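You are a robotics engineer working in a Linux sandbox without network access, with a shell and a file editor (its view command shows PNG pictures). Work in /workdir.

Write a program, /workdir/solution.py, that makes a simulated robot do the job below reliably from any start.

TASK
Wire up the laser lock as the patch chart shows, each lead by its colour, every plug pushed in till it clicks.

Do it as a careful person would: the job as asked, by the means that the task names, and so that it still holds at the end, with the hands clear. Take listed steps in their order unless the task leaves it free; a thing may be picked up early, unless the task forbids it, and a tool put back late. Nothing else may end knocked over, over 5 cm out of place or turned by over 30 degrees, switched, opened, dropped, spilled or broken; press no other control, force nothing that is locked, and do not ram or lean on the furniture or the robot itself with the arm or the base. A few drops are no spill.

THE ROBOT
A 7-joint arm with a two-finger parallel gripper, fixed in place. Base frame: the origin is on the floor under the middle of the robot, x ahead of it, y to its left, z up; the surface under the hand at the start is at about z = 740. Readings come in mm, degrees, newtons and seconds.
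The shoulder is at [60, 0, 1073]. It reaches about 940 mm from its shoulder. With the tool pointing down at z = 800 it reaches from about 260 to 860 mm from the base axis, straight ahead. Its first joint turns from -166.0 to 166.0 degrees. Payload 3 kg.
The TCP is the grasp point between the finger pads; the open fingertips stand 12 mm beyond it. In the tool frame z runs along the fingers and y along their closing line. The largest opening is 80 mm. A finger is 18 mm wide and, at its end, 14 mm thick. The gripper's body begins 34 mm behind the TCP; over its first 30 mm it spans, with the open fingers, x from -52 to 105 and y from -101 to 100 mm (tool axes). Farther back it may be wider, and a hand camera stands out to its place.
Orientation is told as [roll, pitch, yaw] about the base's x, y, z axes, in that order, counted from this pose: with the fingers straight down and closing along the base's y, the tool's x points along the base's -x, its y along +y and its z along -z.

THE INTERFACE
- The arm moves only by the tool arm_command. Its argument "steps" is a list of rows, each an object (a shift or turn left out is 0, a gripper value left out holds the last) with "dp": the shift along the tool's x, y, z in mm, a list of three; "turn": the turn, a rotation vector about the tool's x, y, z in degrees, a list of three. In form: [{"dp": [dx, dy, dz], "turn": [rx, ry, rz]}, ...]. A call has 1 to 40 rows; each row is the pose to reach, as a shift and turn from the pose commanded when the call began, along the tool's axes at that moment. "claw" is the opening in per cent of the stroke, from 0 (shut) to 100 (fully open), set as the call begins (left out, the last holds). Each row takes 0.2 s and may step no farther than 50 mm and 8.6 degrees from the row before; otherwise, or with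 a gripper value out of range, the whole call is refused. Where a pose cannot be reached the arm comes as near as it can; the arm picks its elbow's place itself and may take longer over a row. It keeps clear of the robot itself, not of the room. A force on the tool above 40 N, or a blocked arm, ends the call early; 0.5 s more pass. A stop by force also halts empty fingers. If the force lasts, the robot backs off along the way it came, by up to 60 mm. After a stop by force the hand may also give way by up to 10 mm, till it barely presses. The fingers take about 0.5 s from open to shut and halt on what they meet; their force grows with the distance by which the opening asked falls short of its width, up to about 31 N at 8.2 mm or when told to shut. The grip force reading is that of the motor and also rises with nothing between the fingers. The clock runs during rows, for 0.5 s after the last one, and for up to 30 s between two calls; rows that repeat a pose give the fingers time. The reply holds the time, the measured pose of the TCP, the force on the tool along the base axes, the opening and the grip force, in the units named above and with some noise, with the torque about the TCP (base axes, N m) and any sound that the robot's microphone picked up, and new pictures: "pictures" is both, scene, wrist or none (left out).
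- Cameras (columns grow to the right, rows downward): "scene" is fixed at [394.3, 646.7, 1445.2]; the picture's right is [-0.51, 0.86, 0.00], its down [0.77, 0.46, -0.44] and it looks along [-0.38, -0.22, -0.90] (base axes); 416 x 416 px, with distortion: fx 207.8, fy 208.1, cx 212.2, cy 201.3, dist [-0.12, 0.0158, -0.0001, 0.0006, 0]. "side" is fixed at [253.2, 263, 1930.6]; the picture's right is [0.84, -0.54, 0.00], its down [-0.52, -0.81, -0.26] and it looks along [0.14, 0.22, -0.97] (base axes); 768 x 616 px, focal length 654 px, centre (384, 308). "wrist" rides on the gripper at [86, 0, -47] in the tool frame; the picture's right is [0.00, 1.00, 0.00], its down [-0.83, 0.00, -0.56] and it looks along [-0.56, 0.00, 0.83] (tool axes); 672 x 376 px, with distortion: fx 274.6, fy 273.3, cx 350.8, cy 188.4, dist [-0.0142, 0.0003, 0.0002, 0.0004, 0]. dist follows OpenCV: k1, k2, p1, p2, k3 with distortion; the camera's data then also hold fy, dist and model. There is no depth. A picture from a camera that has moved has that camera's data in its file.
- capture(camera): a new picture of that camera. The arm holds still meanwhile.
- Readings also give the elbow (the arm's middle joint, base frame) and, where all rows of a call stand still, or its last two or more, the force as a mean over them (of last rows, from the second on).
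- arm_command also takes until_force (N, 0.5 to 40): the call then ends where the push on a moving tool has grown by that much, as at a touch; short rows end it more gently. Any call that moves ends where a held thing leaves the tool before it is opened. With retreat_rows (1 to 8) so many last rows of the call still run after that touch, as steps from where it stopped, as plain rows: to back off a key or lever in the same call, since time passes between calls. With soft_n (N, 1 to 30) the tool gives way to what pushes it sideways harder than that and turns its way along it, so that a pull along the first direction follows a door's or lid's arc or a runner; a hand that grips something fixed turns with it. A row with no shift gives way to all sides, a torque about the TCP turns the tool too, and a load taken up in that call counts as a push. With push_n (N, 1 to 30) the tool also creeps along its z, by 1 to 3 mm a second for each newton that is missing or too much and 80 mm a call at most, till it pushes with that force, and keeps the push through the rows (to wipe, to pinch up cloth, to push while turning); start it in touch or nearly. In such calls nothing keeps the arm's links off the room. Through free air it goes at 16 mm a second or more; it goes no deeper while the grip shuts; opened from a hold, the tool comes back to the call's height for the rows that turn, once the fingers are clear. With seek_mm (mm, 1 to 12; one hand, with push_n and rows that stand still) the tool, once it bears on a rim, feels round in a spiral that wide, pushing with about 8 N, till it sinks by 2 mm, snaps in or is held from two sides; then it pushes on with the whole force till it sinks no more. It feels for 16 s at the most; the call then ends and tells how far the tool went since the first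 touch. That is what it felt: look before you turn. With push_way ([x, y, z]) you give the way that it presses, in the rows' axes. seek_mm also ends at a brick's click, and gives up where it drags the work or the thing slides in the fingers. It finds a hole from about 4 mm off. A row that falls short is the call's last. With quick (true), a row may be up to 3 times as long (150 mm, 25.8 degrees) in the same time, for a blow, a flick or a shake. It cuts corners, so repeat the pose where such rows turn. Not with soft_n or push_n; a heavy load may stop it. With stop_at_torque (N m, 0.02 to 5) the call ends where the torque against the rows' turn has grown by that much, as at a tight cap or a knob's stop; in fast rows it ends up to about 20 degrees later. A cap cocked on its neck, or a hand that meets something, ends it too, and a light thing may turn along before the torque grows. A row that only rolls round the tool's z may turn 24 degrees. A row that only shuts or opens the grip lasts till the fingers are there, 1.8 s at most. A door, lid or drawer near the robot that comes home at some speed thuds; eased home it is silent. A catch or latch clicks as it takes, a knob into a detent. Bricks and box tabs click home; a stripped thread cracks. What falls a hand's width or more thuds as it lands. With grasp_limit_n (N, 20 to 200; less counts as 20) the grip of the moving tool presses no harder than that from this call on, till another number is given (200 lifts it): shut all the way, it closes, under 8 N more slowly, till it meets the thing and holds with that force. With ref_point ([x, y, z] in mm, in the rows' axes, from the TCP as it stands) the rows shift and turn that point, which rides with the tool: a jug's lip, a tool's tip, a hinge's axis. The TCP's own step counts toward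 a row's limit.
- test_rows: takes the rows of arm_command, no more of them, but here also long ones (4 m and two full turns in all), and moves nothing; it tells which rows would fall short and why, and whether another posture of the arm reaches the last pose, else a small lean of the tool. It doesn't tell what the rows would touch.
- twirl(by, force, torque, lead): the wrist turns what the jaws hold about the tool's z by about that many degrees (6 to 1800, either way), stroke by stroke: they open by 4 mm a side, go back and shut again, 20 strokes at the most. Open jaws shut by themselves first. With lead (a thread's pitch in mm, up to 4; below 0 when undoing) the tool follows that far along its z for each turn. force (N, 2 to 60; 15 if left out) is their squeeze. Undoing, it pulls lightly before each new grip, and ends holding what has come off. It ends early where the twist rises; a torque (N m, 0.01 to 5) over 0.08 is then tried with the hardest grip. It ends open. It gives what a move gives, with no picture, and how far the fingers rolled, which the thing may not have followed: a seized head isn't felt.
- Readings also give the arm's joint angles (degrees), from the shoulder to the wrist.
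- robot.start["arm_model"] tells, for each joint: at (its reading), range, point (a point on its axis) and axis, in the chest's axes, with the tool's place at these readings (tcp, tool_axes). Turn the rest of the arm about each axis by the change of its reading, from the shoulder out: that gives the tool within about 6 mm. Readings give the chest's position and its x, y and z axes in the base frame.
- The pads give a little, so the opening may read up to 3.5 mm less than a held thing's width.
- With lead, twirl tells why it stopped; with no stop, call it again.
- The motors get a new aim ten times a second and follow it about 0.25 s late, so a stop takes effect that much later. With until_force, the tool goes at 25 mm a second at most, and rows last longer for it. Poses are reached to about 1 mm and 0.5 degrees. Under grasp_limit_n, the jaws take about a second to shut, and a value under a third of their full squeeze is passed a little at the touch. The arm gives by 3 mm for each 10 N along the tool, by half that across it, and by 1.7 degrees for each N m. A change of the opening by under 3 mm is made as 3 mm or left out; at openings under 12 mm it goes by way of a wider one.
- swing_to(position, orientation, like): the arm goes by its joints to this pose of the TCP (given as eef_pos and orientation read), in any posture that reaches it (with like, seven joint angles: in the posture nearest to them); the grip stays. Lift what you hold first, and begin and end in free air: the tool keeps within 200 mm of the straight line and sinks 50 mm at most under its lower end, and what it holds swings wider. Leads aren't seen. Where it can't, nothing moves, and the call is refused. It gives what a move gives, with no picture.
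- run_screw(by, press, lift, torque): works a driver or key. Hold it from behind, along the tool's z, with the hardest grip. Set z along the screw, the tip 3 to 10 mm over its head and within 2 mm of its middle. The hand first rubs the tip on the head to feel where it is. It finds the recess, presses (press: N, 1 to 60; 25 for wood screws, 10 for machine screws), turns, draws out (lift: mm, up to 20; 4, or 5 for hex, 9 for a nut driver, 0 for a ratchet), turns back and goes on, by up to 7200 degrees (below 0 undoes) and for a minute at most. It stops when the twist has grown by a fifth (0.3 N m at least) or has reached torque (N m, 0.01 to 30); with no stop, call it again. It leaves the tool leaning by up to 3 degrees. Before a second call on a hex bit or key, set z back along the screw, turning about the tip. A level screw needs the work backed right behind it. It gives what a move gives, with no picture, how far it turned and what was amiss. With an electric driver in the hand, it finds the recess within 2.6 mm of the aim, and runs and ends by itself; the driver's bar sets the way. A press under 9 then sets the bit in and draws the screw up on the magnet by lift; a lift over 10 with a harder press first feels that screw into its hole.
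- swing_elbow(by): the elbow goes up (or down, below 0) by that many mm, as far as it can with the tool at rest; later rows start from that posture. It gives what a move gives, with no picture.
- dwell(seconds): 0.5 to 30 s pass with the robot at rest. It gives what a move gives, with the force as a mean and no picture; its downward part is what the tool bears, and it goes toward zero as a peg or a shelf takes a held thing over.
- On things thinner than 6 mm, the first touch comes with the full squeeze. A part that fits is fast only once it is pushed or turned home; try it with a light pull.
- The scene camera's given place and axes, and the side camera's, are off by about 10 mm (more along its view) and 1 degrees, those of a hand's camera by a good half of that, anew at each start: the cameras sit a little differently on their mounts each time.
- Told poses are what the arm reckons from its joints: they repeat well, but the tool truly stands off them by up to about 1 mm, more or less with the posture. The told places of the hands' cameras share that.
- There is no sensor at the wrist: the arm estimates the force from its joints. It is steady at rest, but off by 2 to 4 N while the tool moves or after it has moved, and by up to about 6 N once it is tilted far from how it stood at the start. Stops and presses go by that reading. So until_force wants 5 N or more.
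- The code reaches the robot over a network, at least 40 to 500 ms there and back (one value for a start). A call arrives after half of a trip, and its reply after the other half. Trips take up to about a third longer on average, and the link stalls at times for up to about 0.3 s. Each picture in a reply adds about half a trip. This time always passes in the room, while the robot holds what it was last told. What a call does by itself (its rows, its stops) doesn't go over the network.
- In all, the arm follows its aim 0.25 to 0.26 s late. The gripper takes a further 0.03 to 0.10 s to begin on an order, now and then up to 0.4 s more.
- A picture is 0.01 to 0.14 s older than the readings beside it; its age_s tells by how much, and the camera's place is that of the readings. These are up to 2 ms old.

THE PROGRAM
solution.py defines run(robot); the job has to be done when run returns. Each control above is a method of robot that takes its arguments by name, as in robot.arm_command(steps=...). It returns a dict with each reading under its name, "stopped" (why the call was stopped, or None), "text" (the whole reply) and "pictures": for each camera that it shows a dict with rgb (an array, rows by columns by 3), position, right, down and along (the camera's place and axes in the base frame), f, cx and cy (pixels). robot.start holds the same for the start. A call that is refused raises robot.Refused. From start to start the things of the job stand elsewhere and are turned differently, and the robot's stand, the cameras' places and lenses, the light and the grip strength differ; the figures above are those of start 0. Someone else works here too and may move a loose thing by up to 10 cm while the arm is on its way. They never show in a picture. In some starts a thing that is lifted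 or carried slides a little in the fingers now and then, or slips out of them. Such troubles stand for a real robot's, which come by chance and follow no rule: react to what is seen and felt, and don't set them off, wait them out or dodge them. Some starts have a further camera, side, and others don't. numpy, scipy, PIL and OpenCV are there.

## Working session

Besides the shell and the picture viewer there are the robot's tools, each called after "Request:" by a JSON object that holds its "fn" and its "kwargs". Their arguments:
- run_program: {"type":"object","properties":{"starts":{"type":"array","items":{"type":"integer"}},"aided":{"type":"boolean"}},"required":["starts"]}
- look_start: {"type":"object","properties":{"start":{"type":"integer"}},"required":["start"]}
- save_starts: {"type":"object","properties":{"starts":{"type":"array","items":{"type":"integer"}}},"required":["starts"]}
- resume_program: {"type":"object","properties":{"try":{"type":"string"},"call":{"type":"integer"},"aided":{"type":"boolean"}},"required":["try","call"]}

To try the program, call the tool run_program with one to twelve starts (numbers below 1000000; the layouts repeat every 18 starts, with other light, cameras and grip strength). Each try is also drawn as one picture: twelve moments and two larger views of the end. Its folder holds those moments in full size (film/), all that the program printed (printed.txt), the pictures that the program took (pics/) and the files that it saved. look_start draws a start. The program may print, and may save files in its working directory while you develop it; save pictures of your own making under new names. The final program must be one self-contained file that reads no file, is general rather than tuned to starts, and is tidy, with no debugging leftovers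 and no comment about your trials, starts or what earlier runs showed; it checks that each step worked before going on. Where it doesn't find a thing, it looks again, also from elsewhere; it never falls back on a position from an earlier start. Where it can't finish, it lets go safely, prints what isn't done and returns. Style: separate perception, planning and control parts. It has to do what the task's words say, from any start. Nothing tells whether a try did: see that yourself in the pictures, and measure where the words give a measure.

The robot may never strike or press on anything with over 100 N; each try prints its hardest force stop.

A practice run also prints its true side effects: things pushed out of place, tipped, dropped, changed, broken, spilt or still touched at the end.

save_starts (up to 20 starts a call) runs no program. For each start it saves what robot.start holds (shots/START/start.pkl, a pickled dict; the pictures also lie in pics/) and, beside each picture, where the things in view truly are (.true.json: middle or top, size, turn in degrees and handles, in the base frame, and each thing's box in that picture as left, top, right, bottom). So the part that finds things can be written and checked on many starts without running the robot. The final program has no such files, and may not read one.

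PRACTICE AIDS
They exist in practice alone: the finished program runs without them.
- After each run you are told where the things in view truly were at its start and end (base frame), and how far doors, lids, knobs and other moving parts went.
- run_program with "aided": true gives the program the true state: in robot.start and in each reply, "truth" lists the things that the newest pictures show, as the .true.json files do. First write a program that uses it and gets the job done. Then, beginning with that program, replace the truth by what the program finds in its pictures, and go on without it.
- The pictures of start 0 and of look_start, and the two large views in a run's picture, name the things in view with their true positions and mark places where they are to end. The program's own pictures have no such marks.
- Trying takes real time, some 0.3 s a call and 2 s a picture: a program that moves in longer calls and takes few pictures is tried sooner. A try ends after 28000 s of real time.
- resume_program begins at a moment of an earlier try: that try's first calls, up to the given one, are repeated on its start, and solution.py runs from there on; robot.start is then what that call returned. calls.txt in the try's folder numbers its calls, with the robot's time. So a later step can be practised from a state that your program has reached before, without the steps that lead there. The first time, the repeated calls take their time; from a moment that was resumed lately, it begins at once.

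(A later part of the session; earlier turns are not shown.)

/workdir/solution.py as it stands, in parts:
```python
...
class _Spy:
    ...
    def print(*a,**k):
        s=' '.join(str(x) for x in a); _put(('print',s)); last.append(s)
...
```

View /workdir/v/a.png

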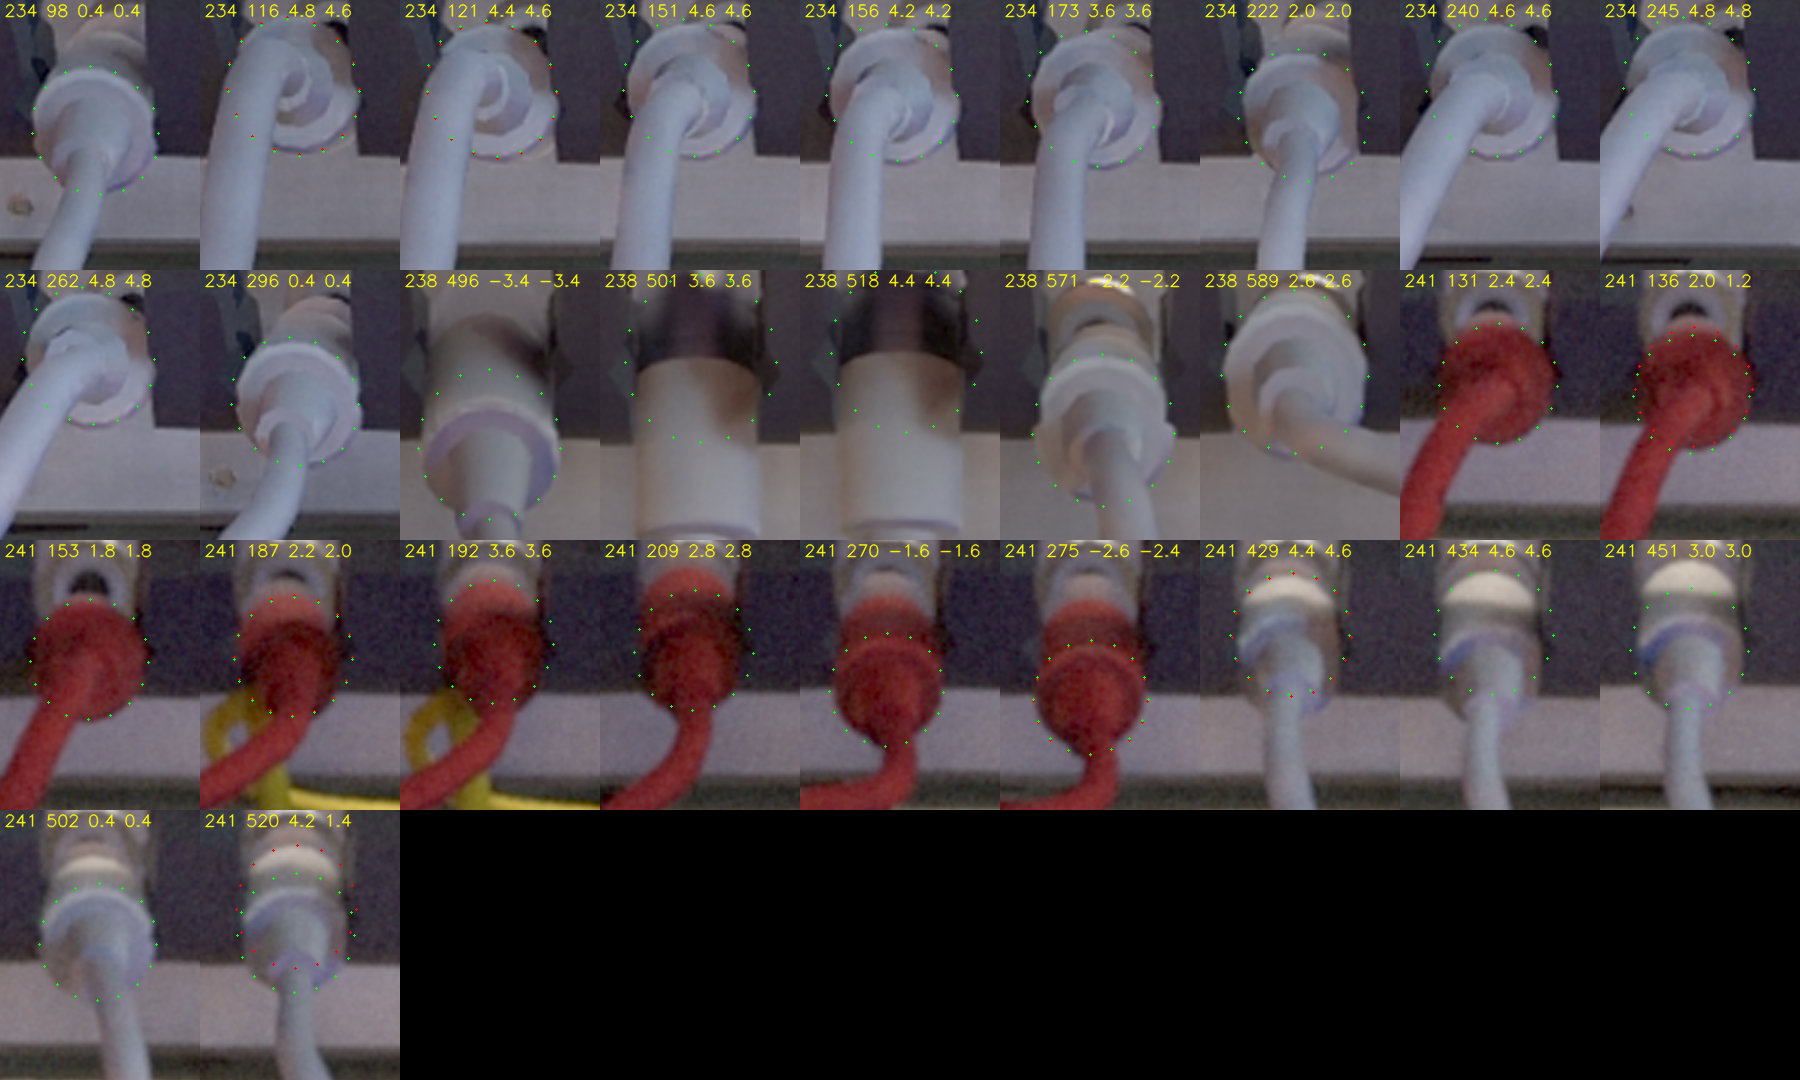

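```bash
cd /workdir; ./build.sh final; wc -l solution.py; grep -n "DEV\|note(\|open(\|pickle\|truth" solution.py; python3 -m pyflakes solution.py 2>&1 | head; python3 - <<'E'
import ast,re
src=open('/workdir/solution.py').read(); t=ast.parse(src)
names=[n.name for n in ast.walk(t) if isinstance(n,(ast.FunctionDef,ast.ClassDef))]
names+=[x.id for n in ast.walk(t) if isinstance(n,ast.Assign) for tg in n.targets for x in ast.walk(tg) if isinstance(x,ast.Name)]
names+=[x.attr for n in ast.walk(t) if isinstance(n,ast.Assign) for tg in n.targets for x in ast.walk(tg) if isinstance(x,ast.Attribute)]
names+=[a.asname or a.name for n in ast.walk(t) if isinstance(n,(ast.Import,ast.ImportFrom)) for a in n.names]
print([n for n in set(names) if len(re.findall(r'\b'+re.escape(n)+r'\b',src))<2])
print(max(len(l) for l in src.split('\n')))
E
cat src/30_kin.py
```

```text
1783 solution.py
python3.13: No module named pyflakes
[]
130
# ======================================================================================
# Planning: reach and clearance
# ======================================================================================

class Kinematics:
    """The arm's model in a frame, for many postures at once."""

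    MAST = np.array([-160.0, 165.0, 0.0])       # the post on the robot's stand, in the base frame
    BERTHS = np.array([[110] * 6, [115] * 6, np.linspace(132, 88, 6), [88] * 6])    # from it, along each link

    def __init__(self, start, frame):
        model, chest = start["arm_model"], np.array(start["chest position"])
        self.zero, self.limits = np.array(model["at"]), np.array(model["range"]).T
        self.points = frame.local(np.array(model["point"]) + chest)
        self.axes = np.array(model["axis"]) @ frame.axes
        self.axes /= np.linalg.norm(self.axes, axis=1, keepdims=True)
        self.crosses = np.cross(np.eye(3), self.axes[:, None])
        self.tcp = frame.local(np.array(model["tcp"]) + chest)
        self.tool = frame.axes.T @ orthonormal(np.array(model["tool_axes"]).T)
        self.shoulder, self.mast, self.yaw = self.points[0], frame.local(self.MAST), frame.yaw

    def forward(self, q):
        """TCP, tool axes, joint points and joint axes for rows of joint angles."""
        angles = np.radians(q - self.zero)[..., None, None]
        turns = np.eye(3) + np.sin(angles) * self.crosses + (1 - np.cos(angles)) * (self.crosses @ self.crosses)
        turn, shift = np.tile(np.eye(3), (len(q), 1, 1)), np.zeros((len(q), 3))
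        points, axes = np.zeros((2, len(q), 7, 3))
        for i in range(7):
            points[:, i], axes[:, i] = turn @ self.points[i] + shift, turn @ self.axes[i]
            turn = turn @ turns[:, i]
            shift = points[:, i] - turn @ self.points[i]
        return turn @ self.tcp + shift, turn @ self.tool, points, axes

    def _step(self, q, position, tool, freedom=np.ones(7)):
        """One least-motion step toward a pose, and how far off (about mm) the arm was before it."""
        tcp, axes_now, points, axes = self.forward(q)
        error = np.c_[(position - tcp) / 1000, Rotation.from_matrix(tool @ axes_now.transpose(0, 2, 1)).as_rotvec()]
        jacobian = np.concatenate([np.cross(axes, tcp[:, None] - points) / 1000, axes], axis=2)
        freedom, move = np.tile(freedom, (len(q), 1)), np.zeros(q.shape)
        for _ in range(2):                      # the other joints make up for one that reaches its stop
            weighted, rest = jacobian * freedom[..., None], error - (np.radians(move)[..., None] * jacobian).sum(axis=1)
            pull = np.linalg.solve(jacobian.transpose(0, 2, 1) @ weighted + 2e-5 * np.eye(6), rest[..., None])
            move += np.degrees(weighted @ pull)[..., 0]
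            move /= np.maximum(1, np.abs(move).max(axis=1, keepdims=True) / 25)
            reached = np.clip(q + move, self.limits[0] + 3, self.limits[1] - 3)
            stopped = reached != q + move
            if not stopped.any():
                break
            freedom, move = freedom * ~stopped, (reached - q) * stopped
        return reached, np.linalg.norm(error * [1000, 1000, 1000, 200, 200, 200], axis=1)

    def azimuth(self, point):
        return near_angle(bearing(point[:2] - self.shoulder[:2]), 90)

    def wrist_yaw(self, yaw, point):
        """This heading at this point, wound the way the last joint can take it."""
        return near_angle(yaw, self.azimuth(point) + 45)

    def postures(self, pose):
        """Postures for a pose, with the elbow swung to different sides."""
        q = np.array([[0, lift, swing, 135, 0, 40, 0] for lift, swings in ((25, range(-90, 91, 15)), (-25, range(60, 136, 25)))
                      for swing in swings], float)
        tcp, axes, _, _ = self.forward(q)
        bearings = np.array([bearing(vector) for vector in (tcp - self.shoulder) @ Frame(yaw=-self.yaw).axes])
        headings = np.array([bearing(-vector) for vector in axes[:, :, 0] @ Frame(yaw=-self.yaw).axes])
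        q[:, 0] = self.azimuth(pose) + self.yaw - bearings
        q[:, 6] = self.azimuth(pose) - pose[3] + near_angle(headings - bearings, 0)
        tool = hand_axes(pose)
        for _ in range(14):
            q, _ = self._step(q, pose[:3], tool, np.array([1, 1, 0.02, 1, 0.5, 1, 1]))
        return q

    def follow(self, q, poses):
        """Follow poses from each of some postures: the postures at the end, and how easy each run is.

        Ease is the least room in degrees to a joint's end stop; racing joints, missed poses
        and coming close to the mast count against it.
        """
        ease = np.full(len(q), 30.0)
        for pose, tool in zip(poses, hand_axes(poses)):
            before = q
            for _ in range(9):
                q, miss = self._step(q, pose[:3], tool)
                if not ((miss > 0.5) & (ease > 0)).any():
                    break
            racing = np.abs(q - before).max(axis=1) * (1 if pose[2] < 75 else 0.5)
            room = np.minimum(q - self.limits[0], self.limits[1] - q).min(axis=1)
            points = self.forward(q)[2][:, [0, 2, 3, 4, 6], :2]
            links = points[:, :-1, None] + np.diff(points, axis=1)[:, :, None] * np.linspace(0, 1, 6)[:, None]
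            to_mast = (np.linalg.norm(links - self.mast[:2], axis=-1) - self.BERTHS).min(axis=(1, 2))
            ease = np.min([ease, room + 5, 45 - racing, 40 - 20 * miss, to_mast / 2 + 5], axis=0)
        return q, ease

    def best_posture(self, corners, present=None):
        """The posture to start a path in, and its ease."""
        q = self.postures(corners[0])
        _, ease = self.follow(q, np.vstack([corners[0], spread(corners, 50, 10)]))
        cost = np.abs(q[:, 2]) / 15 + np.abs(q[:, 4]) / 15 - np.minimum(ease, 22)
        if present is not None:
            cost += np.abs(q - present).max(axis=1) / 40
        return q[cost.argmin()], ease[cost.argmin()]


def hand_parts(opening):
    """The hand as boxes in the tool's axes."""
    gap = opening / 2
    parts = [[[-22, -101, -60], [22, 101, -35]], [[-32, -104, -105], [32, 104, -50]],   # body
             [[-51, -18, -80], [-20, 18, -45]],                                         # block ahead
             [[20, -23, -90], [96, 23, -40]], [[60, -23, -90], [105, 23, -50]],         # camera behind
             [[-50, -50, -230], [50, 50, -105]]]                                        # wrist
    for thick, z0, z1 in ((14, 2, 12), (17, -8, 2), (26, -35, -8)):                     # fingers
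        parts += [[[-9, gap, z0], [9, gap + thick, z1]], [[-9, -gap - thick, z0], [9, -gap, z1]]]
    return np.array(parts, float)


@lru_cache
def hand_outline(opening):
    """Points along the edges of the hand's parts, in the tool's axes."""
    line = np.linspace(0, 1, 9)
    edges = np.vstack([np.insert(np.tile([a, b], (9, 1)).astype(float), axis, line, axis=1)
                       for axis in range(3) for a in (0, 1) for b in (0, 1)])
    return np.vstack([low + edges * (high - low) for low, high in hand_parts(opening)])


def room_to_boxes(positions, axes, opening):
    """Least distance from the hand at these places to the boxes and to the chart leaning behind them."""
    points = positions[:, None] + hand_outline(opening) @ axes.transpose(0, 2, 1)
    to_chart = np.maximum(points[..., 2] - 450, 0.45 * points[..., 2] - 0.9 * (points[..., 1] - 125))
    to_chart = np.maximum(to_chart, np.abs(points[..., 0] - 348) - 480)
    return min(box_distance(points, BOXES).min(), to_chart.min())


def room_to_table(positions, axes, opening):
    return (positions[:, None, 2] + axes[:, 2] @ hand_outline(opening).T).min()


def room_to_balls(pose, opening, balls):
    """Least distance from the hand to balls, given as rows of middle and radius."""
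    if not len(balls):
        return np.inf
    local = (balls[:, :3] - pose[:3]) @ hand_axes(pose)
    return min((box_distance(local, part) - balls[:, 3]).min() for part in hand_parts(opening))


def camera_pose(eye, target, right):
    """The hand pose that aims its camera from the eye at the target, the picture's right near `right`."""
    along = (target - eye) / np.linalg.norm(target - eye)
    right = right - along * (right @ along)
    right /= np.linalg.norm(right)
    in_tool = orthonormal(np.array([[0, 1, 0], [-0.83, 0, -0.56], [-0.56, 0, 0.83]]).T)
    axes = np.array([right, np.cross(along, right), along]).T @ in_tool.T
    return hand_pose(eye - axes @ [86, 0, -47], axes)


def overhead_pose(kinematics, target, height):
    """A reachable pose that looks at a point of the table as steeply as may be, or None."""
    homeward = -heading(kinematics.azimuth(target))
    for back in (0, 50, 100, 150, 200, 260, 320):
        for right in (heading(180), np.cross(homeward, UP)):
            pose = camera_pose(target + height * UP + back * homeward - [0, 25, 0], target, right)
            if kinematics.best_posture([pose, pose])[1] > 8 and room_to_boxes(pose[None, :3], hand_axes([pose]), 80) > 25:
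                return pose
    return None


def socket_view_poses():
    """Poses that show the sockets from many sides, as the fit of the camera's mount needs."""
    for u in (70, 250, 450, 630):
        for yaw, tilt, roll, reach in ((122, 12, -16, 115), (90, 21, 0, 80), (58, 26, 16, 115)):
            position = [u, 0, 0] - reach * heading(yaw) + (85 + abs(roll)) * UP
            yield np.array([*position, yaw, tilt, roll])
```

```bash
cd /workdir; cat src/40_plan.py
```

```text
# ======================================================================================
# Planning: grasps, carries and rakes
# ======================================================================================

# The hand holds a plug leaning forward, so that its body clears the boxes when the plug goes in,
# and with the very tips of its fingers, so that they can pass over cords that lie beside the plug.
GRIP_TILT, GRIP_BACK, GRIP_RISE = 21.0, 10.5, 10.4      # the TCP lies behind and over the plug's origin
GRIP_OPENING = 21.0
HANG_H = 410.0                                          # at this height the far plug hangs free
DROOP = 53.0                                            # how far behind the TCP the cord then hangs
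MIN_EASE = 5.0
SHOVE = 50.0                                            # how far a push on its pin slides a lead
RAKE_SCATTER = grid([-40, -22], [20, 0], [0, 11], 5, 5).reshape(-1, 2)  # where a plug ends, about its aim
LAY_SCATTER = grid([-26, -42], [13, 0], [0, 11], 5, 7).reshape(-1, 2)

ARCH = 4                                                # so many poses of a second plug's path lead up to its top

# A carry without a socket only lays its lead down in a better place; from the table it takes the plug backward.
# One with a second posture changes to that at the top of its arch.
Carry = namedtuple("Carry", "plug socket grasp path posture cost far_plug second_posture", defaults=[None])
# A rake is a stroke of a fingertip, which bears on a plug's "boot" or "pin" or on its "cord".
Rake = namedtuple("Rake", "plug part opening start stroke posture cost roomy")


def fingertip_drop(tilt):
    """How far the fingers' lowest edge lies under the TCP."""
    return 12 * np.cos(np.radians(tilt)) + 9 * np.sin(np.radians(tilt))


def grip_pose(at, yaw, pitch=0.0):
    """The hand's pose when it holds a plug that lies so."""
    position = at - GRIP_BACK * heading(yaw, pitch) + GRIP_RISE * heading(yaw, pitch + 90)
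    return np.array([*position, yaw, GRIP_TILT + pitch, 0])


def socket_pose(socket, lean, roll, short=0.0):
    """The hand's pose, leaning further and rolled about the plug, when that is `short` mm from home."""
    pose = grip_pose(np.array([0, -SEATED - short, 0]), 90.0) + [0, 0, 0, 0, lean, 0]
    turn = Rotation.from_euler("y", roll, degrees=True).as_matrix()
    return hand_pose(socket + turn @ pose[:3], turn @ hand_axes(pose))


def hover_poses(grasp):
    """Two poses over a grasp from which the hand camera sees the plug well."""
    return [at_height(shifted(grasp, -20 * heading(grasp[3])), 140), at_height(grasp, 58)]


def colour_of(socket):
    return next(colour for colour, pair in PAIRS.items() if socket in pair)


def other_socket(socket):
    return sum(PAIRS[colour_of(socket)]) - socket


def under_loop(points, colour, margin=35):
    """Whether the loop that a lead makes between its sockets comes to lie over these points."""
    low, high = sorted(SOCKET_U[PAIRS[colour]])
    return (np.abs(points[..., 0] - (low + high) / 2) < (high - low) / 2 + margin) \
        & (points[..., 1] > 0.28 * (high - low) - 182 - margin / 3)


class Planner:
    """Chooses the next move from the plugs and cords that lie on the table and the sockets that are filled."""

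    def __init__(self, kinematics, sockets):
        self.kinematics, self.sockets = kinematics, sockets
        leans, self.rolls = zip(*map(self._attitude, sockets))
        self.leans = {colour: max(leans[socket] for socket in pair) for colour, pair in PAIRS.items()}
        self.plugs, self.cords, self.filled = [], {}, set()
        self.setbacks = []                      # what was tried, on which colour, and where
        self.barred = []                        # a path's first pose, and a pose that the arm can't reach from there

    # ---- what is known

    def note_setback(self, what, plug):
        self.setbacks.append((what, plug.colour, plug.at))

    def forget_setbacks(self):
        self.setbacks, self.barred = [], []

    def _setbacks(self, what, plug, within=30):
        return sum(kind == what and colour == plug.colour and np.linalg.norm(at - plug.at) < within
                   for kind, colour, at in self.setbacks)

    def filled_of(self, colour):
        return [socket for socket in PAIRS[colour] if socket in self.filled]

    def _covered(self, points, margin=35):
        """Whether any of these points lies under a finished lead."""
        return any(under_loop(points, colour, margin).any() for colour in COLOURS if len(self.filled_of(colour)) == 2)

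    def _to_other_cords(self, points, colour):
        return np.min([tree.query(points[..., :2])[0] for other, tree in self.cords.items() if other != colour], axis=0)

    def _obstacles(self, plug, filled):
        """All other plugs as balls, with the first stretch of cord of those that are in."""
        balls = [plug_balls(other.at, other.yaw, other.pitch) for other in self.plugs
                 if other.colour != plug.colour or np.linalg.norm(other.at - plug.at) > 25]
        for socket in self.sockets[sorted(filled)]:
            balls += [plug_balls(seated_plug(socket), 90), [[*(socket - [0, 42, 1]), 2]]]
        return np.vstack(balls + [np.zeros((0, 4))])

    def _crowding(self, spot, colour, scatter=LAY_SCATTER):
        """How much a plug that is aimed at this spot stands to be hemmed in or to reach the table's edge."""
        spots = spot[:2] + scatter
        others = np.array([other.at[:2] for other in self.plugs if other.colour != colour] + [[np.inf, 0]])
        by_plug = np.linalg.norm((spots[:, None] - others) / [55, 32], axis=2).min(axis=1) < 1
        return np.mean(6 * by_plug + 3 * (self._to_other_cords(spots, colour) < 14)
                       + 8 * (spots[:, 1] < -242) + 5 * (spots[:, 1] > -125))

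    # ---- poses and paths

    def _attitude(self, socket):
        """The least further tilt, and roll toward the shoulder, with which the arm reaches a socket."""
        attitudes = np.array([[0, 0], [2, 3], [4, 6], [6, 8], [7, 10]]) * [1, np.sign(self.kinematics.shoulder[0] - socket[0])]
        eases = [self.kinematics.best_posture([socket_pose(socket, *attitude, short) for short in (40, -8)])[1]
                 for attitude in attitudes]
        return attitudes[np.argmax(np.minimum(eases, 12))]

    def at_socket(self, socket, short=0.0):
        return socket_pose(self.sockets[socket], self.leans[colour_of(socket)], self.rolls[socket], short)

    def entry_path(self, socket):
        """From over the cords in front of a socket to just before it."""
        before = self.at_socket(socket, 18)
        return [shifted(before, [0, -22, 38]), shifted(before, [0, -3, 14]), before]

    def grasp(self, plug, filled=None, backward=False):
        """The pose that takes this plug without touching anything else, or None."""
        balls = self._obstacles(plug, self.filled if filled is None else filled)
        body = plug.at - np.outer([0, 8, 16], heading(plug.yaw))
        lowest = 4.5 if self._to_other_cords(body, plug.colour).min() < 14 else 1.5
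        if backward:
            plug = plug._replace(at=plug.at - 14.5 * heading(plug.yaw, plug.pitch), yaw=plug.yaw + 180, pitch=-plug.pitch)
        yaw = self.kinematics.wrist_yaw(plug.yaw, plug.at)
        wound = yaw < self.kinematics.azimuth(plug.at) - 85             # the last joint is near its stop
        for twist in (12, 6, 0) if wound else (0, -6, 6, -12, 12):
            pose = grip_pose(plug.at, yaw, plug.pitch)
            pose[3:5] += twist, self.leans[plug.colour]
            pose[2] = max(pose[2], fingertip_drop(pose[4]) + lowest)
            if room_to_boxes(pose[None, :3], hand_axes([pose]), GRIP_OPENING) > 4 and all(
                    room_to_balls(shifted(pose, rise * UP), GRIP_OPENING, balls) > 0.5 for rise in (0, 15, 30)):
                return pose
        return None

    def _feasible(self, start, path, opening=13, room=2.5):
        """The posture for coming down to a start and going on along a path, and a cost for its lack of ease."""
        poses = spread([start, *path], 20)
        barred = any(np.linalg.norm(first[:3] - start[:3]) < 20 and (np.abs(poses - pose) < 35).all(axis=1).any()
                     for first, pose in self.barred)
        if barred or room_to_boxes(poses[:, :3], hand_axes(poses), opening) < room:
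            return None, np.inf
        posture, ease = self.kinematics.best_posture([*hover_poses(start), start, *path])
        return (posture, max(0, 15 - ease) / 8) if ease > MIN_EASE else (None, np.inf)

    def _lifting(self, grasp, onward=-100):
        """Raise a lead till it hangs, going `onward` along the hand's heading, and end where the arm moves easily."""
        spot = grasp[:2] + onward * heading(grasp[3])[:2]
        out = np.array([spot[0], np.clip(spot[1], -205, -170)]) - self.kinematics.shoulder[:2]
        out *= np.clip(np.linalg.norm(out), 400, 660) / np.linalg.norm(out)
        return [shifted(grasp, 25 * UP), np.array([*(self.kinematics.shoulder[:2] + out), HANG_H, grasp[3], 6, 0])]

    def _laying(self, landing, end, yaw):
        """Set a hanging lead's far plug down at the landing and draw the lead out toward an end pose."""
        line = np.r_[end[:2] - landing[:2], 0]
        length = np.linalg.norm(line)
        held = max(yaw, self.kinematics.azimuth(landing) - 75)          # the last joint turns little farther
        aside = DROOP * (heading(held) - heading(yaw))
        stages = ((DROOP, HANG_H, 0, 6), (DROOP, 332, 0, 6), (110, 334, 0, 6), (180, 300, 0, 6),
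                  (255, 250, 0, 8), (300, 190, 0.3, 10), (length, 135, 0.85, 15))
        return [np.array([*(landing + line * min(1, along / length) + aside * (1 - turned))[:2], h,
                          held + turned * (end[3] - held), tilt, 0]) for along, h, turned, tilt in stages]

    def second_path(self, grasp, socket):
        """An arch over the plug that is in, which keeps the cord off the table till its loop is set down."""
        fixed, target = self.sockets[other_socket(socket)], self.sockets[socket]
        out = grasp[:2] - fixed[:2]
        top = 50 + np.sqrt(np.clip(225 ** 2 - (target[0] - fixed[0]) ** 2, 0, 170 ** 2))
        return [shifted(grasp, 25 * UP),
                np.array([fixed[0] + 0.72 * out[0], min(0.8 * out[1], -135), 150, grasp[3], 12, 0]),
                np.array([fixed[0] + 0.3 * out[0], -130, 230, (grasp[3] + 90) / 2, 8, 0]),
                np.array([target[0], -120, top, 90, 10, 0]),
                np.array([target[0], -105, 115, 90, 15, 0]), *self.entry_path(socket)]

    # ---- carries

    def _arch(self, plug, grasp, socket):
        """The carry of a lead's second plug from a grasp to a socket, or None."""
        path = self.second_path(grasp, socket)
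        posture, cost = self._feasible(grasp, path)
        if posture is not None:
            return Carry(plug, socket, grasp, path, posture, cost, None)
        posture, cost = self._feasible(grasp, path[:ARCH])
        if posture is not None:
            top = self.kinematics.follow(posture[None], spread([*hover_poses(grasp), *path[:ARCH]], 50, 10))[0][0]
            second, ease = self.kinematics.best_posture(path[ARCH - 1:], top)
            between = self.kinematics.follow(np.linspace(top, second, 8), np.tile(path[ARCH - 1], (2, 1)))[1]
            if min(ease, between.min()) > MIN_EASE:
                return Carry(plug, socket, grasp, path, posture, cost + 1, None, second)
        return None

    def _landings(self, colour):
        """Ways to lay a lead out from one of its sockets: cost, socket, landing and far plug, cheapest first."""
        ways = []
        for socket, side, lane in product(PAIRS[colour], (-1, 1), (160, 175, 190, 205)):
            landing = self.sockets[socket] * [1, 0, 0] + [side * np.sqrt(350 ** 2 - lane ** 2), -lane, 0]
            spot = landing + [-side * 30, 15, PLUG_R]
            if -195 < landing[0] < 880:
                far = Plug(colour, spot, self.kinematics.wrist_yaw(90 - side * 105, spot), 0.0, 1.0)
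                grasps = [grip_pose(spot + [0, -10, 0], far.yaw), grip_pose(spot + [-side * 20, -35, 0], far.yaw - side * 15)]
                usual, astray = (self._arch(far, grasp, other_socket(socket)) for grasp in grasps)
                crossed = side * (other_socket(socket) - socket) < 0
                cost = (usual.cost if usual else 20) + (astray.cost if astray else 2.5) + 1.2 * crossed
                cost += self._crowding(spot, colour) + abs(lane - 182) / 80 + 2 * self._setbacks("landing", far)
                ways.append((cost, socket, landing, far))
        return sorted(ways, key=lambda way: way[0])

    def first_carry(self, plug, grasp):
        """The best way to put a loose lead's plug in, with the far plug left easy to take, or None."""
        trapped = self._covered(self.cords[plug.colour].data, 0)      # then the lead is drawn out rather than peeled up
        best = None
        for cost, socket, landing, far in self._landings(plug.colour):
            entry = self.entry_path(socket)
            laying = self._laying(landing, entry[0], near_angle(bearing(entry[0][:2] - landing[:2]), 90))
            for extra, onward in ((0, 40), (1, -100)) if trapped else ((0, -100),):
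                if best is None or cost + extra < best.cost:
                    path = self._lifting(grasp, onward) + laying + entry
                    posture, strain = self._feasible(grasp, path)
                    if posture is not None and (best is None or cost + extra + strain < best.cost):
                        best = Carry(plug, socket, grasp, path, posture, cost + extra + strain, far)
        return best

    def second_carry(self, plug):
        """The way to put a half-plugged lead's loose plug in, or None."""
        socket, = set(PAIRS[plug.colour]) - self.filled
        grasp = self.grasp(plug)
        return None if grasp is None or self._setbacks("grasp", plug) > 1 else self._arch(plug, grasp, socket)

    def relay(self, socket, aside):
        """The way to lay a half-plugged lead anew from its socket, or to lay it aside; or None."""
        plug = Plug(colour_of(socket), seated_plug(self.sockets[socket]), 90.0, 0.0, 1.0)
        drawn = self.at_socket(socket, 22)
        failed = self._setbacks("landing", plug, np.inf)
        carry = None if aside or failed % 3 == 0 < failed else self.first_carry(plug, drawn)
        return carry or next(self.lay_downs(plug, drawn), None)

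    def unplugging(self, socket):
        """The way to lay a finished lead's plug down in front of its socket."""
        plug = Plug(colour_of(socket), seated_plug(self.sockets[socket]), 90.0, 0.0, 1.0)
        drawn = self.at_socket(socket, 22)
        path = [shifted(drawn, [0, -40, 15]), at_height(shifted(drawn, [0, -60, 0]), 36)]
        return Carry(plug, None, drawn, path, self.kinematics.best_posture([*hover_poses(drawn), drawn, *path])[0], 0.0, None)

    # ---- moves that make a lead easier to take

    def lay_downs(self, plug, grasp, backward=False):
        """Ways to lay a lead out in the open, cheapest first.

        They leave the held plug easy to take, or the other one if it is held backward.
        """
        ways = []
        for u, lane, onward in product(range(-130, 830, 70), (150, 170, 190), (1,) if backward else (-1, 1)):
            far, near = np.array([[u, -lane, PLUG_R], [u + 320 * onward, -lane - 10, PLUG_R]])
            if -160 < near[0] < 850:
                costs = [self._crowding(far, plug.colour), self._crowding(near, plug.colour, RAKE_SCATTER)]
                ways.append((np.dot(costs, [1, 0.3] if backward else [0.3, 1]), far, near, onward))
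        for cost, far, near, onward in sorted(ways, key=lambda way: way[0])[:30]:
            yaw = 180.0 if backward else 90.0 - 90 * onward
            end = grip_pose(near + 4 * UP, yaw) + [0, 0, 0, 0, self.leans[plug.colour], 0]
            path = self._lifting(grasp, 100 if backward else -100) + self._laying(far - [30 * onward, 0, 0], end, yaw)
            path.append(shifted(end, 15 * UP))
            posture, strain = self._feasible(grasp, path + [end])
            again = grip_pose(far, 190) if backward else end
            if posture is not None and self._feasible(again, self._lifting(again))[0] is not None:
                yield Carry(plug, None, grasp, path, posture, cost + strain, Plug(plug.colour, far, 90.0 + 90 * onward, 0.0, 1.0))

    def turn_about(self, plug):
        """For a plug that can only be taken backward: lay its lead out so that its other plug is easy to take."""
        grasp = self.grasp(plug, backward=True)
        if grasp is None or self._setbacks("grasp", plug) > 1 or self._setbacks("turn", plug, np.inf) > 2 \
                or self._feasible(grasp, self._lifting(grasp, 100))[0] is None:
            return None
        carry = next(self.lay_downs(plug, grasp, backward=True), None)
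        return carry and carry._replace(cost=3 + carry.cost + 5 * self._covered(plug.at))

    def _hooks(self, plug, clearance):
        """Ways to set a fingertip down between the panel and a plug, cheapest first: cost, opening and pose."""
        balls = self._obstacles(plug, self.filled)
        along = heading(plug.yaw)
        across = heading(near_angle(2 * (plug.yaw + 90), 180) / 2)      # square to the plug, toward the panel
        ways = sorted((abs(turn) / 60 + (opening > 0) * 0.5 + (tilt - 20) / 20 + cost, turn, tilt, opening, edge, front, gap)
                      for turn in (0, -10, 10, -20, 20, -35, 35, -50, 50, -70, 70, -90, 90) for tilt in (20, 26, 30)
                      for opening, edge in ((0, (-14, 14)), (78, (39, 53)), (78, (-53, -39)))
                      for cost, front, gap in ((0, -17, 6), (0.4, -17, 4), (1, -17, 2), (1, 0, 9), (2, 10, 9)))
        for cost, turn, tilt, opening, edge, front, gap in ways:
            pose = np.array([0, 0, 0, bearing(across) + turn, tilt, 0])
            tip = np.array([[x, y, 12] for x in (-9, 9) for y in edge]) @ hand_axes(pose).T
            pose[:3] = plug.at + (front - (tip @ along).max()) * along + (gap - (tip @ across).min()) * across
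            pose[2] = fingertip_drop(tilt) + clearance
            if (pose[3] > self.kinematics.azimuth(pose) - 100 and room_to_boxes(pose[None, :3], hand_axes([pose]), opening) > 0
                    and all(room_to_balls(shifted(pose, rise * UP), opening, balls) > 0 for rise in (0, 15, 30))):
                yield cost, opening, pose

    def _strokes(self, plug):
        """Shifts that bring a plug into the open, cheapest first, with their costs."""
        others = np.array([other.at for other in self.plugs if other.colour != plug.colour]).reshape(-1, 3)
        strokes = []
        for lane, slant in product((135, 160, 185, 205), (-0.3, 0, 0.3)):
            shift = (lane + plug.at[1]) * np.array([slant, -1, 0])
            swept = plug.at - 20 * heading(plug.yaw) + np.linspace(0.1, 1, 12)[:, None] * shift
            if shift[1] < -30 and -200 < plug.at[0] + shift[0] < 880 and not self._covered(swept, 25):
                hit = np.exp(-np.sum(((others[:, None] - swept)[..., :2] / [45, 20]) ** 2, axis=2)).max(axis=1).sum()
                ploughed = np.mean(self._to_other_cords(swept, plug.colour) < 8)
                strokes.append((2 * hit + 4 * ploughed + self._crowding(plug.at + shift, plug.colour, RAKE_SCATTER) + abs(slant)
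                                + abs(lane - 175) / 50, shift))
        checked = []
        for cost, shift in sorted(strokes, key=lambda stroke: stroke[0])[:5]:
            spot = plug.at + shift
            grasp = grip_pose(spot, self.kinematics.wrist_yaw(bearing(heading(plug.yaw) - [0, 0.5, 0]), spot))
            checked.append((cost + min(4, self._feasible(grasp, self._lifting(grasp))[1]), shift))
        return sorted(checked, key=lambda stroke: stroke[0])

    def _catches(self, plug):
        """Places along the cord behind a plug, each given as if a plug lay there."""
        cord, spot = self.cords[plug.colour], plug.at[:2] - 24 * heading(plug.yaw)[:2]
        for reach in (55, 90, 125, 160):
            ring = cord.data[np.abs(np.linalg.norm(cord.data - plug.at[:2], axis=1) - reach) < 2]
            if len(ring):
                stretch = cord.data[cord.query_ball_point(ring[np.linalg.norm(ring - spot, axis=1).argmin()], 14)]
                ahead, spot = spot - stretch.mean(axis=0), stretch.mean(axis=0)
                along = np.linalg.svd(stretch - spot, full_matrices=False)[2][0]
                yaw = bearing(along * np.sign(along @ ahead))
                yield plug._replace(at=np.r_[spot, PLUG_R] + 26 * heading(yaw), yaw=yaw)

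    def rake(self, plug, catch=None):
        """The best stroke that draws a plug into the open, by its boot or by a catch on its cord, or None."""
        on_cord, hooked = catch is not None, catch or plug
        tries = self._setbacks("rake", plug)
        if abs(heading(hooked.yaw)[0]) < 0.45 or tries > 2 + 2 * on_cord or self._setbacks("rake", plug, np.inf) > 7:
            return None
        strokes, clearance = self._strokes(hooked)[:2], 0.4 if on_cord else 3
        for cost, opening, start in islice(self._hooks(hooked, clearance), 30 if strokes else 0):
            level = np.r_[start[:2], fingertip_drop(15) + clearance, start[3], 15, 0]
            for stroke_cost, shift in strokes:
                stroke = [shifted(level, shift * min(1, 45 / -shift[1])), shifted(level, shift)]
                posture, strain = self._feasible(start, stroke + [at_height(stroke[1], 100)], opening, -0.5)
                if posture is not None:
                    total = cost + stroke_cost + strain + 2 * tries + on_cord * (2 + np.linalg.norm(hooked.at - plug.at) / 60)
                    part = "cord" if on_cord else "boot"
                    return Rake(plug, part, opening, start, stroke, posture, total, cost < 1.3 and not on_cord)
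        return None

    def _shoved(self, plug):
        """The plugs as they would lie after a push on this one's pin."""
        def slid(other):
            line = (other.at - plug.at) * [1, 1, 0]
            way = line / np.linalg.norm(line) if np.linalg.norm(line) > 25 else -heading(plug.yaw)
            return other._replace(at=other.at + SHOVE * way)
        return [slid(other) if other.colour == plug.colour else other for other in self.plugs]

    def shove(self, plug):
        """The stroke against a plug's pin that slides its lead lengthwise past its neighbours, or None."""
        along, across, balls = heading(plug.yaw), heading(plug.yaw + 90), self._obstacles(plug, self.filled)
        ends = np.array([end.at for end in self._shoved(plug) if end.colour == plug.colour])
        tries = self._setbacks("rake", plug, np.inf)
        if tries > 7 or (ends[:, :2] < [-205, -248]).any() or (ends[:, 0] > 885).any():
            return None
        for tilt, aside, turn in product((6, 16), (0, 3, -3, 5.5, -5.5), (90, -90)):
            start = np.array([0, 0, 0, self.kinematics.wrist_yaw(plug.yaw + turn, plug.at), tilt, 0])
            start[:3] = plug.at + 41 * along + aside * across - 12 * hand_axes(start)[:, 2]
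            start[2] = fingertip_drop(tilt) + 2.5
            end = shifted(start, -(SHOVE + 8) * along)
            swept = spread([shifted(start, 30 * UP), start, end], 8)
            if not self._covered(swept, 25) and all(room_to_balls(pose, 0, balls) > 0 for pose in swept):
                posture, strain = self._feasible(start, [end, at_height(end, 100)], 0)
                if posture is not None:
                    return Rake(plug, "pin", 0, start, [end], posture, 4 + strain + 2 * tries, False)
        return None

    def any_shove(self):
        """The cheapest shove of all, for when no move is known to help; or None."""
        return min(filter(None, map(self.shove, self.plugs)), key=lambda shove: shove.cost, default=None)

    def in_the_way(self):
        """The fewest finished leads that have to come out again to uncover an end of a loose one."""
        done = [colour for colour in COLOURS if len(self.filled_of(colour)) == 2]
        places = [plug.at - 10 * heading(plug.yaw) for plug in self.plugs]
        places = places or [tree.data for colour, tree in self.cords.items() if colour not in done]
        covers = [[colour for colour in done if under_loop(place, colour, 45).any()] for place in places]
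        return min(filter(None, covers), key=len, default=[])

    # ---- the order of the leads

    def _takeable(self, colour):
        """The plugs of a loose lead that the hand can take and lift, with their grasps."""
        grasps = [(plug, self.grasp(plug)) for plug in self.plugs if plug.colour == colour and self._setbacks("grasp", plug) < 2]
        return [(plug, grasp) for plug, grasp in grasps
                if grasp is not None and self._feasible(grasp, self._lifting(grasp))[0] is not None]

    def _rakes(self, colour):
        return list(filter(None, (self.rake(plug) for plug in self.plugs if plug.colour == colour)))

    def _freed_by_shove(self, plug):
        """Whether a lead that is hemmed in now could be taken after a push on this plug's pin."""
        after = copy(self)
        after.plugs = self._shoved(plug)
        return not self._takeable(plug.colour) and any(not self._covered(end.at) for end, _ in after._takeable(plug.colour))

    def _helper(self, colour, rakes):
        """The cheapest move that makes a lead easier to take, or None."""
        ends = [plug for plug in self.plugs if plug.colour == colour]
        moves = rakes + list(filter(None, [*map(self.turn_about, ends), *map(self.shove, filter(self._freed_by_shove, ends))]))
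        if not moves:
            moves = list(filter(None, (self.rake(plug, catch) for plug in ends for catch in self._catches(plug))))
        return min(moves, key=lambda move: move.cost, default=None)

    def next_move(self):
        """The next move with the loose leads: a Carry, a Rake or None.

        The leads are taken from the table's edge inward, which clears the ground for the far plugs,
        except that none may be shut in under the loop of an earlier one.
        """
        loose = [colour for colour in COLOURS if not self.filled_of(colour) and any(p.colour == colour for p in self.plugs)]
        ends = {colour: [plug for plug in self.plugs if plug.colour == colour] for colour in loose}
        takeable, rakes = {colour: self._takeable(colour) for colour in loose}, lru_cache(self._rakes)
        helper = lru_cache(lambda colour: self._helper(colour, rakes(colour)))

        def shut_in(colour, by):
            """Whether a loop would cover a plug of a lead and leave it no other that is easy to get at."""
            def free(plug):
                return not self._covered(plug.at) and not under_loop(plug.at - 10 * heading(plug.yaw), by, 45)
            return (any(under_loop(plug.at - 10 * heading(plug.yaw), by, 45) and not self._covered(plug.at, 10)
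                        for plug in ends[colour])
                    and not any(free(plug) and self.grasp(plug, self.filled | set(PAIRS[by])) is not None
                                for plug, _ in takeable[colour])
                    and not any(free(rake.plug) and rake.roomy for rake in rakes(colour)))

        victims = {by: [colour for colour in loose if colour != by and shut_in(colour, by)] for by in loose}
        order = sorted((np.mean([plug.at[1] + 230 for plug in ends[colour]]) / 20
                        + 3 * self._setbacks("landing", ends[colour][0], np.inf)
                        + sum(12 if takeable[victim] else 4 for victim in victims[colour]), colour) for colour in loose)
        best, least = None, np.inf
        for rank, colour in order:
            if rank > least:
                break
            carries = [self.first_carry(plug, grasp) for plug, grasp in takeable[colour]]
            options = [(carry.cost + 2 * self._setbacks("grasp", carry.plug) + 3 * (1 - carry.plug.quality)
                        + 8 * self._covered(carry.plug.at), carry) for carry in carries if carry is not None]
            if all(self._covered(carry.plug.at) for _, carry in options) and helper(colour) is not None:
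                options.append((4 + helper(colour).cost, helper(colour)))
            for cost, move in options:
                if rank + cost < least:
                    best, least = move, rank + cost
        if isinstance(best, Carry) and best.socket is not None:
            rescues = [helper(colour) for colour in victims[best.plug.colour]]
            return min((move for move in rescues if move is not None), key=lambda move: move.cost, default=best)
        return best
```

```bash
cd /workdir; cp solution.py final_032.py
```

```text
(no output)
```

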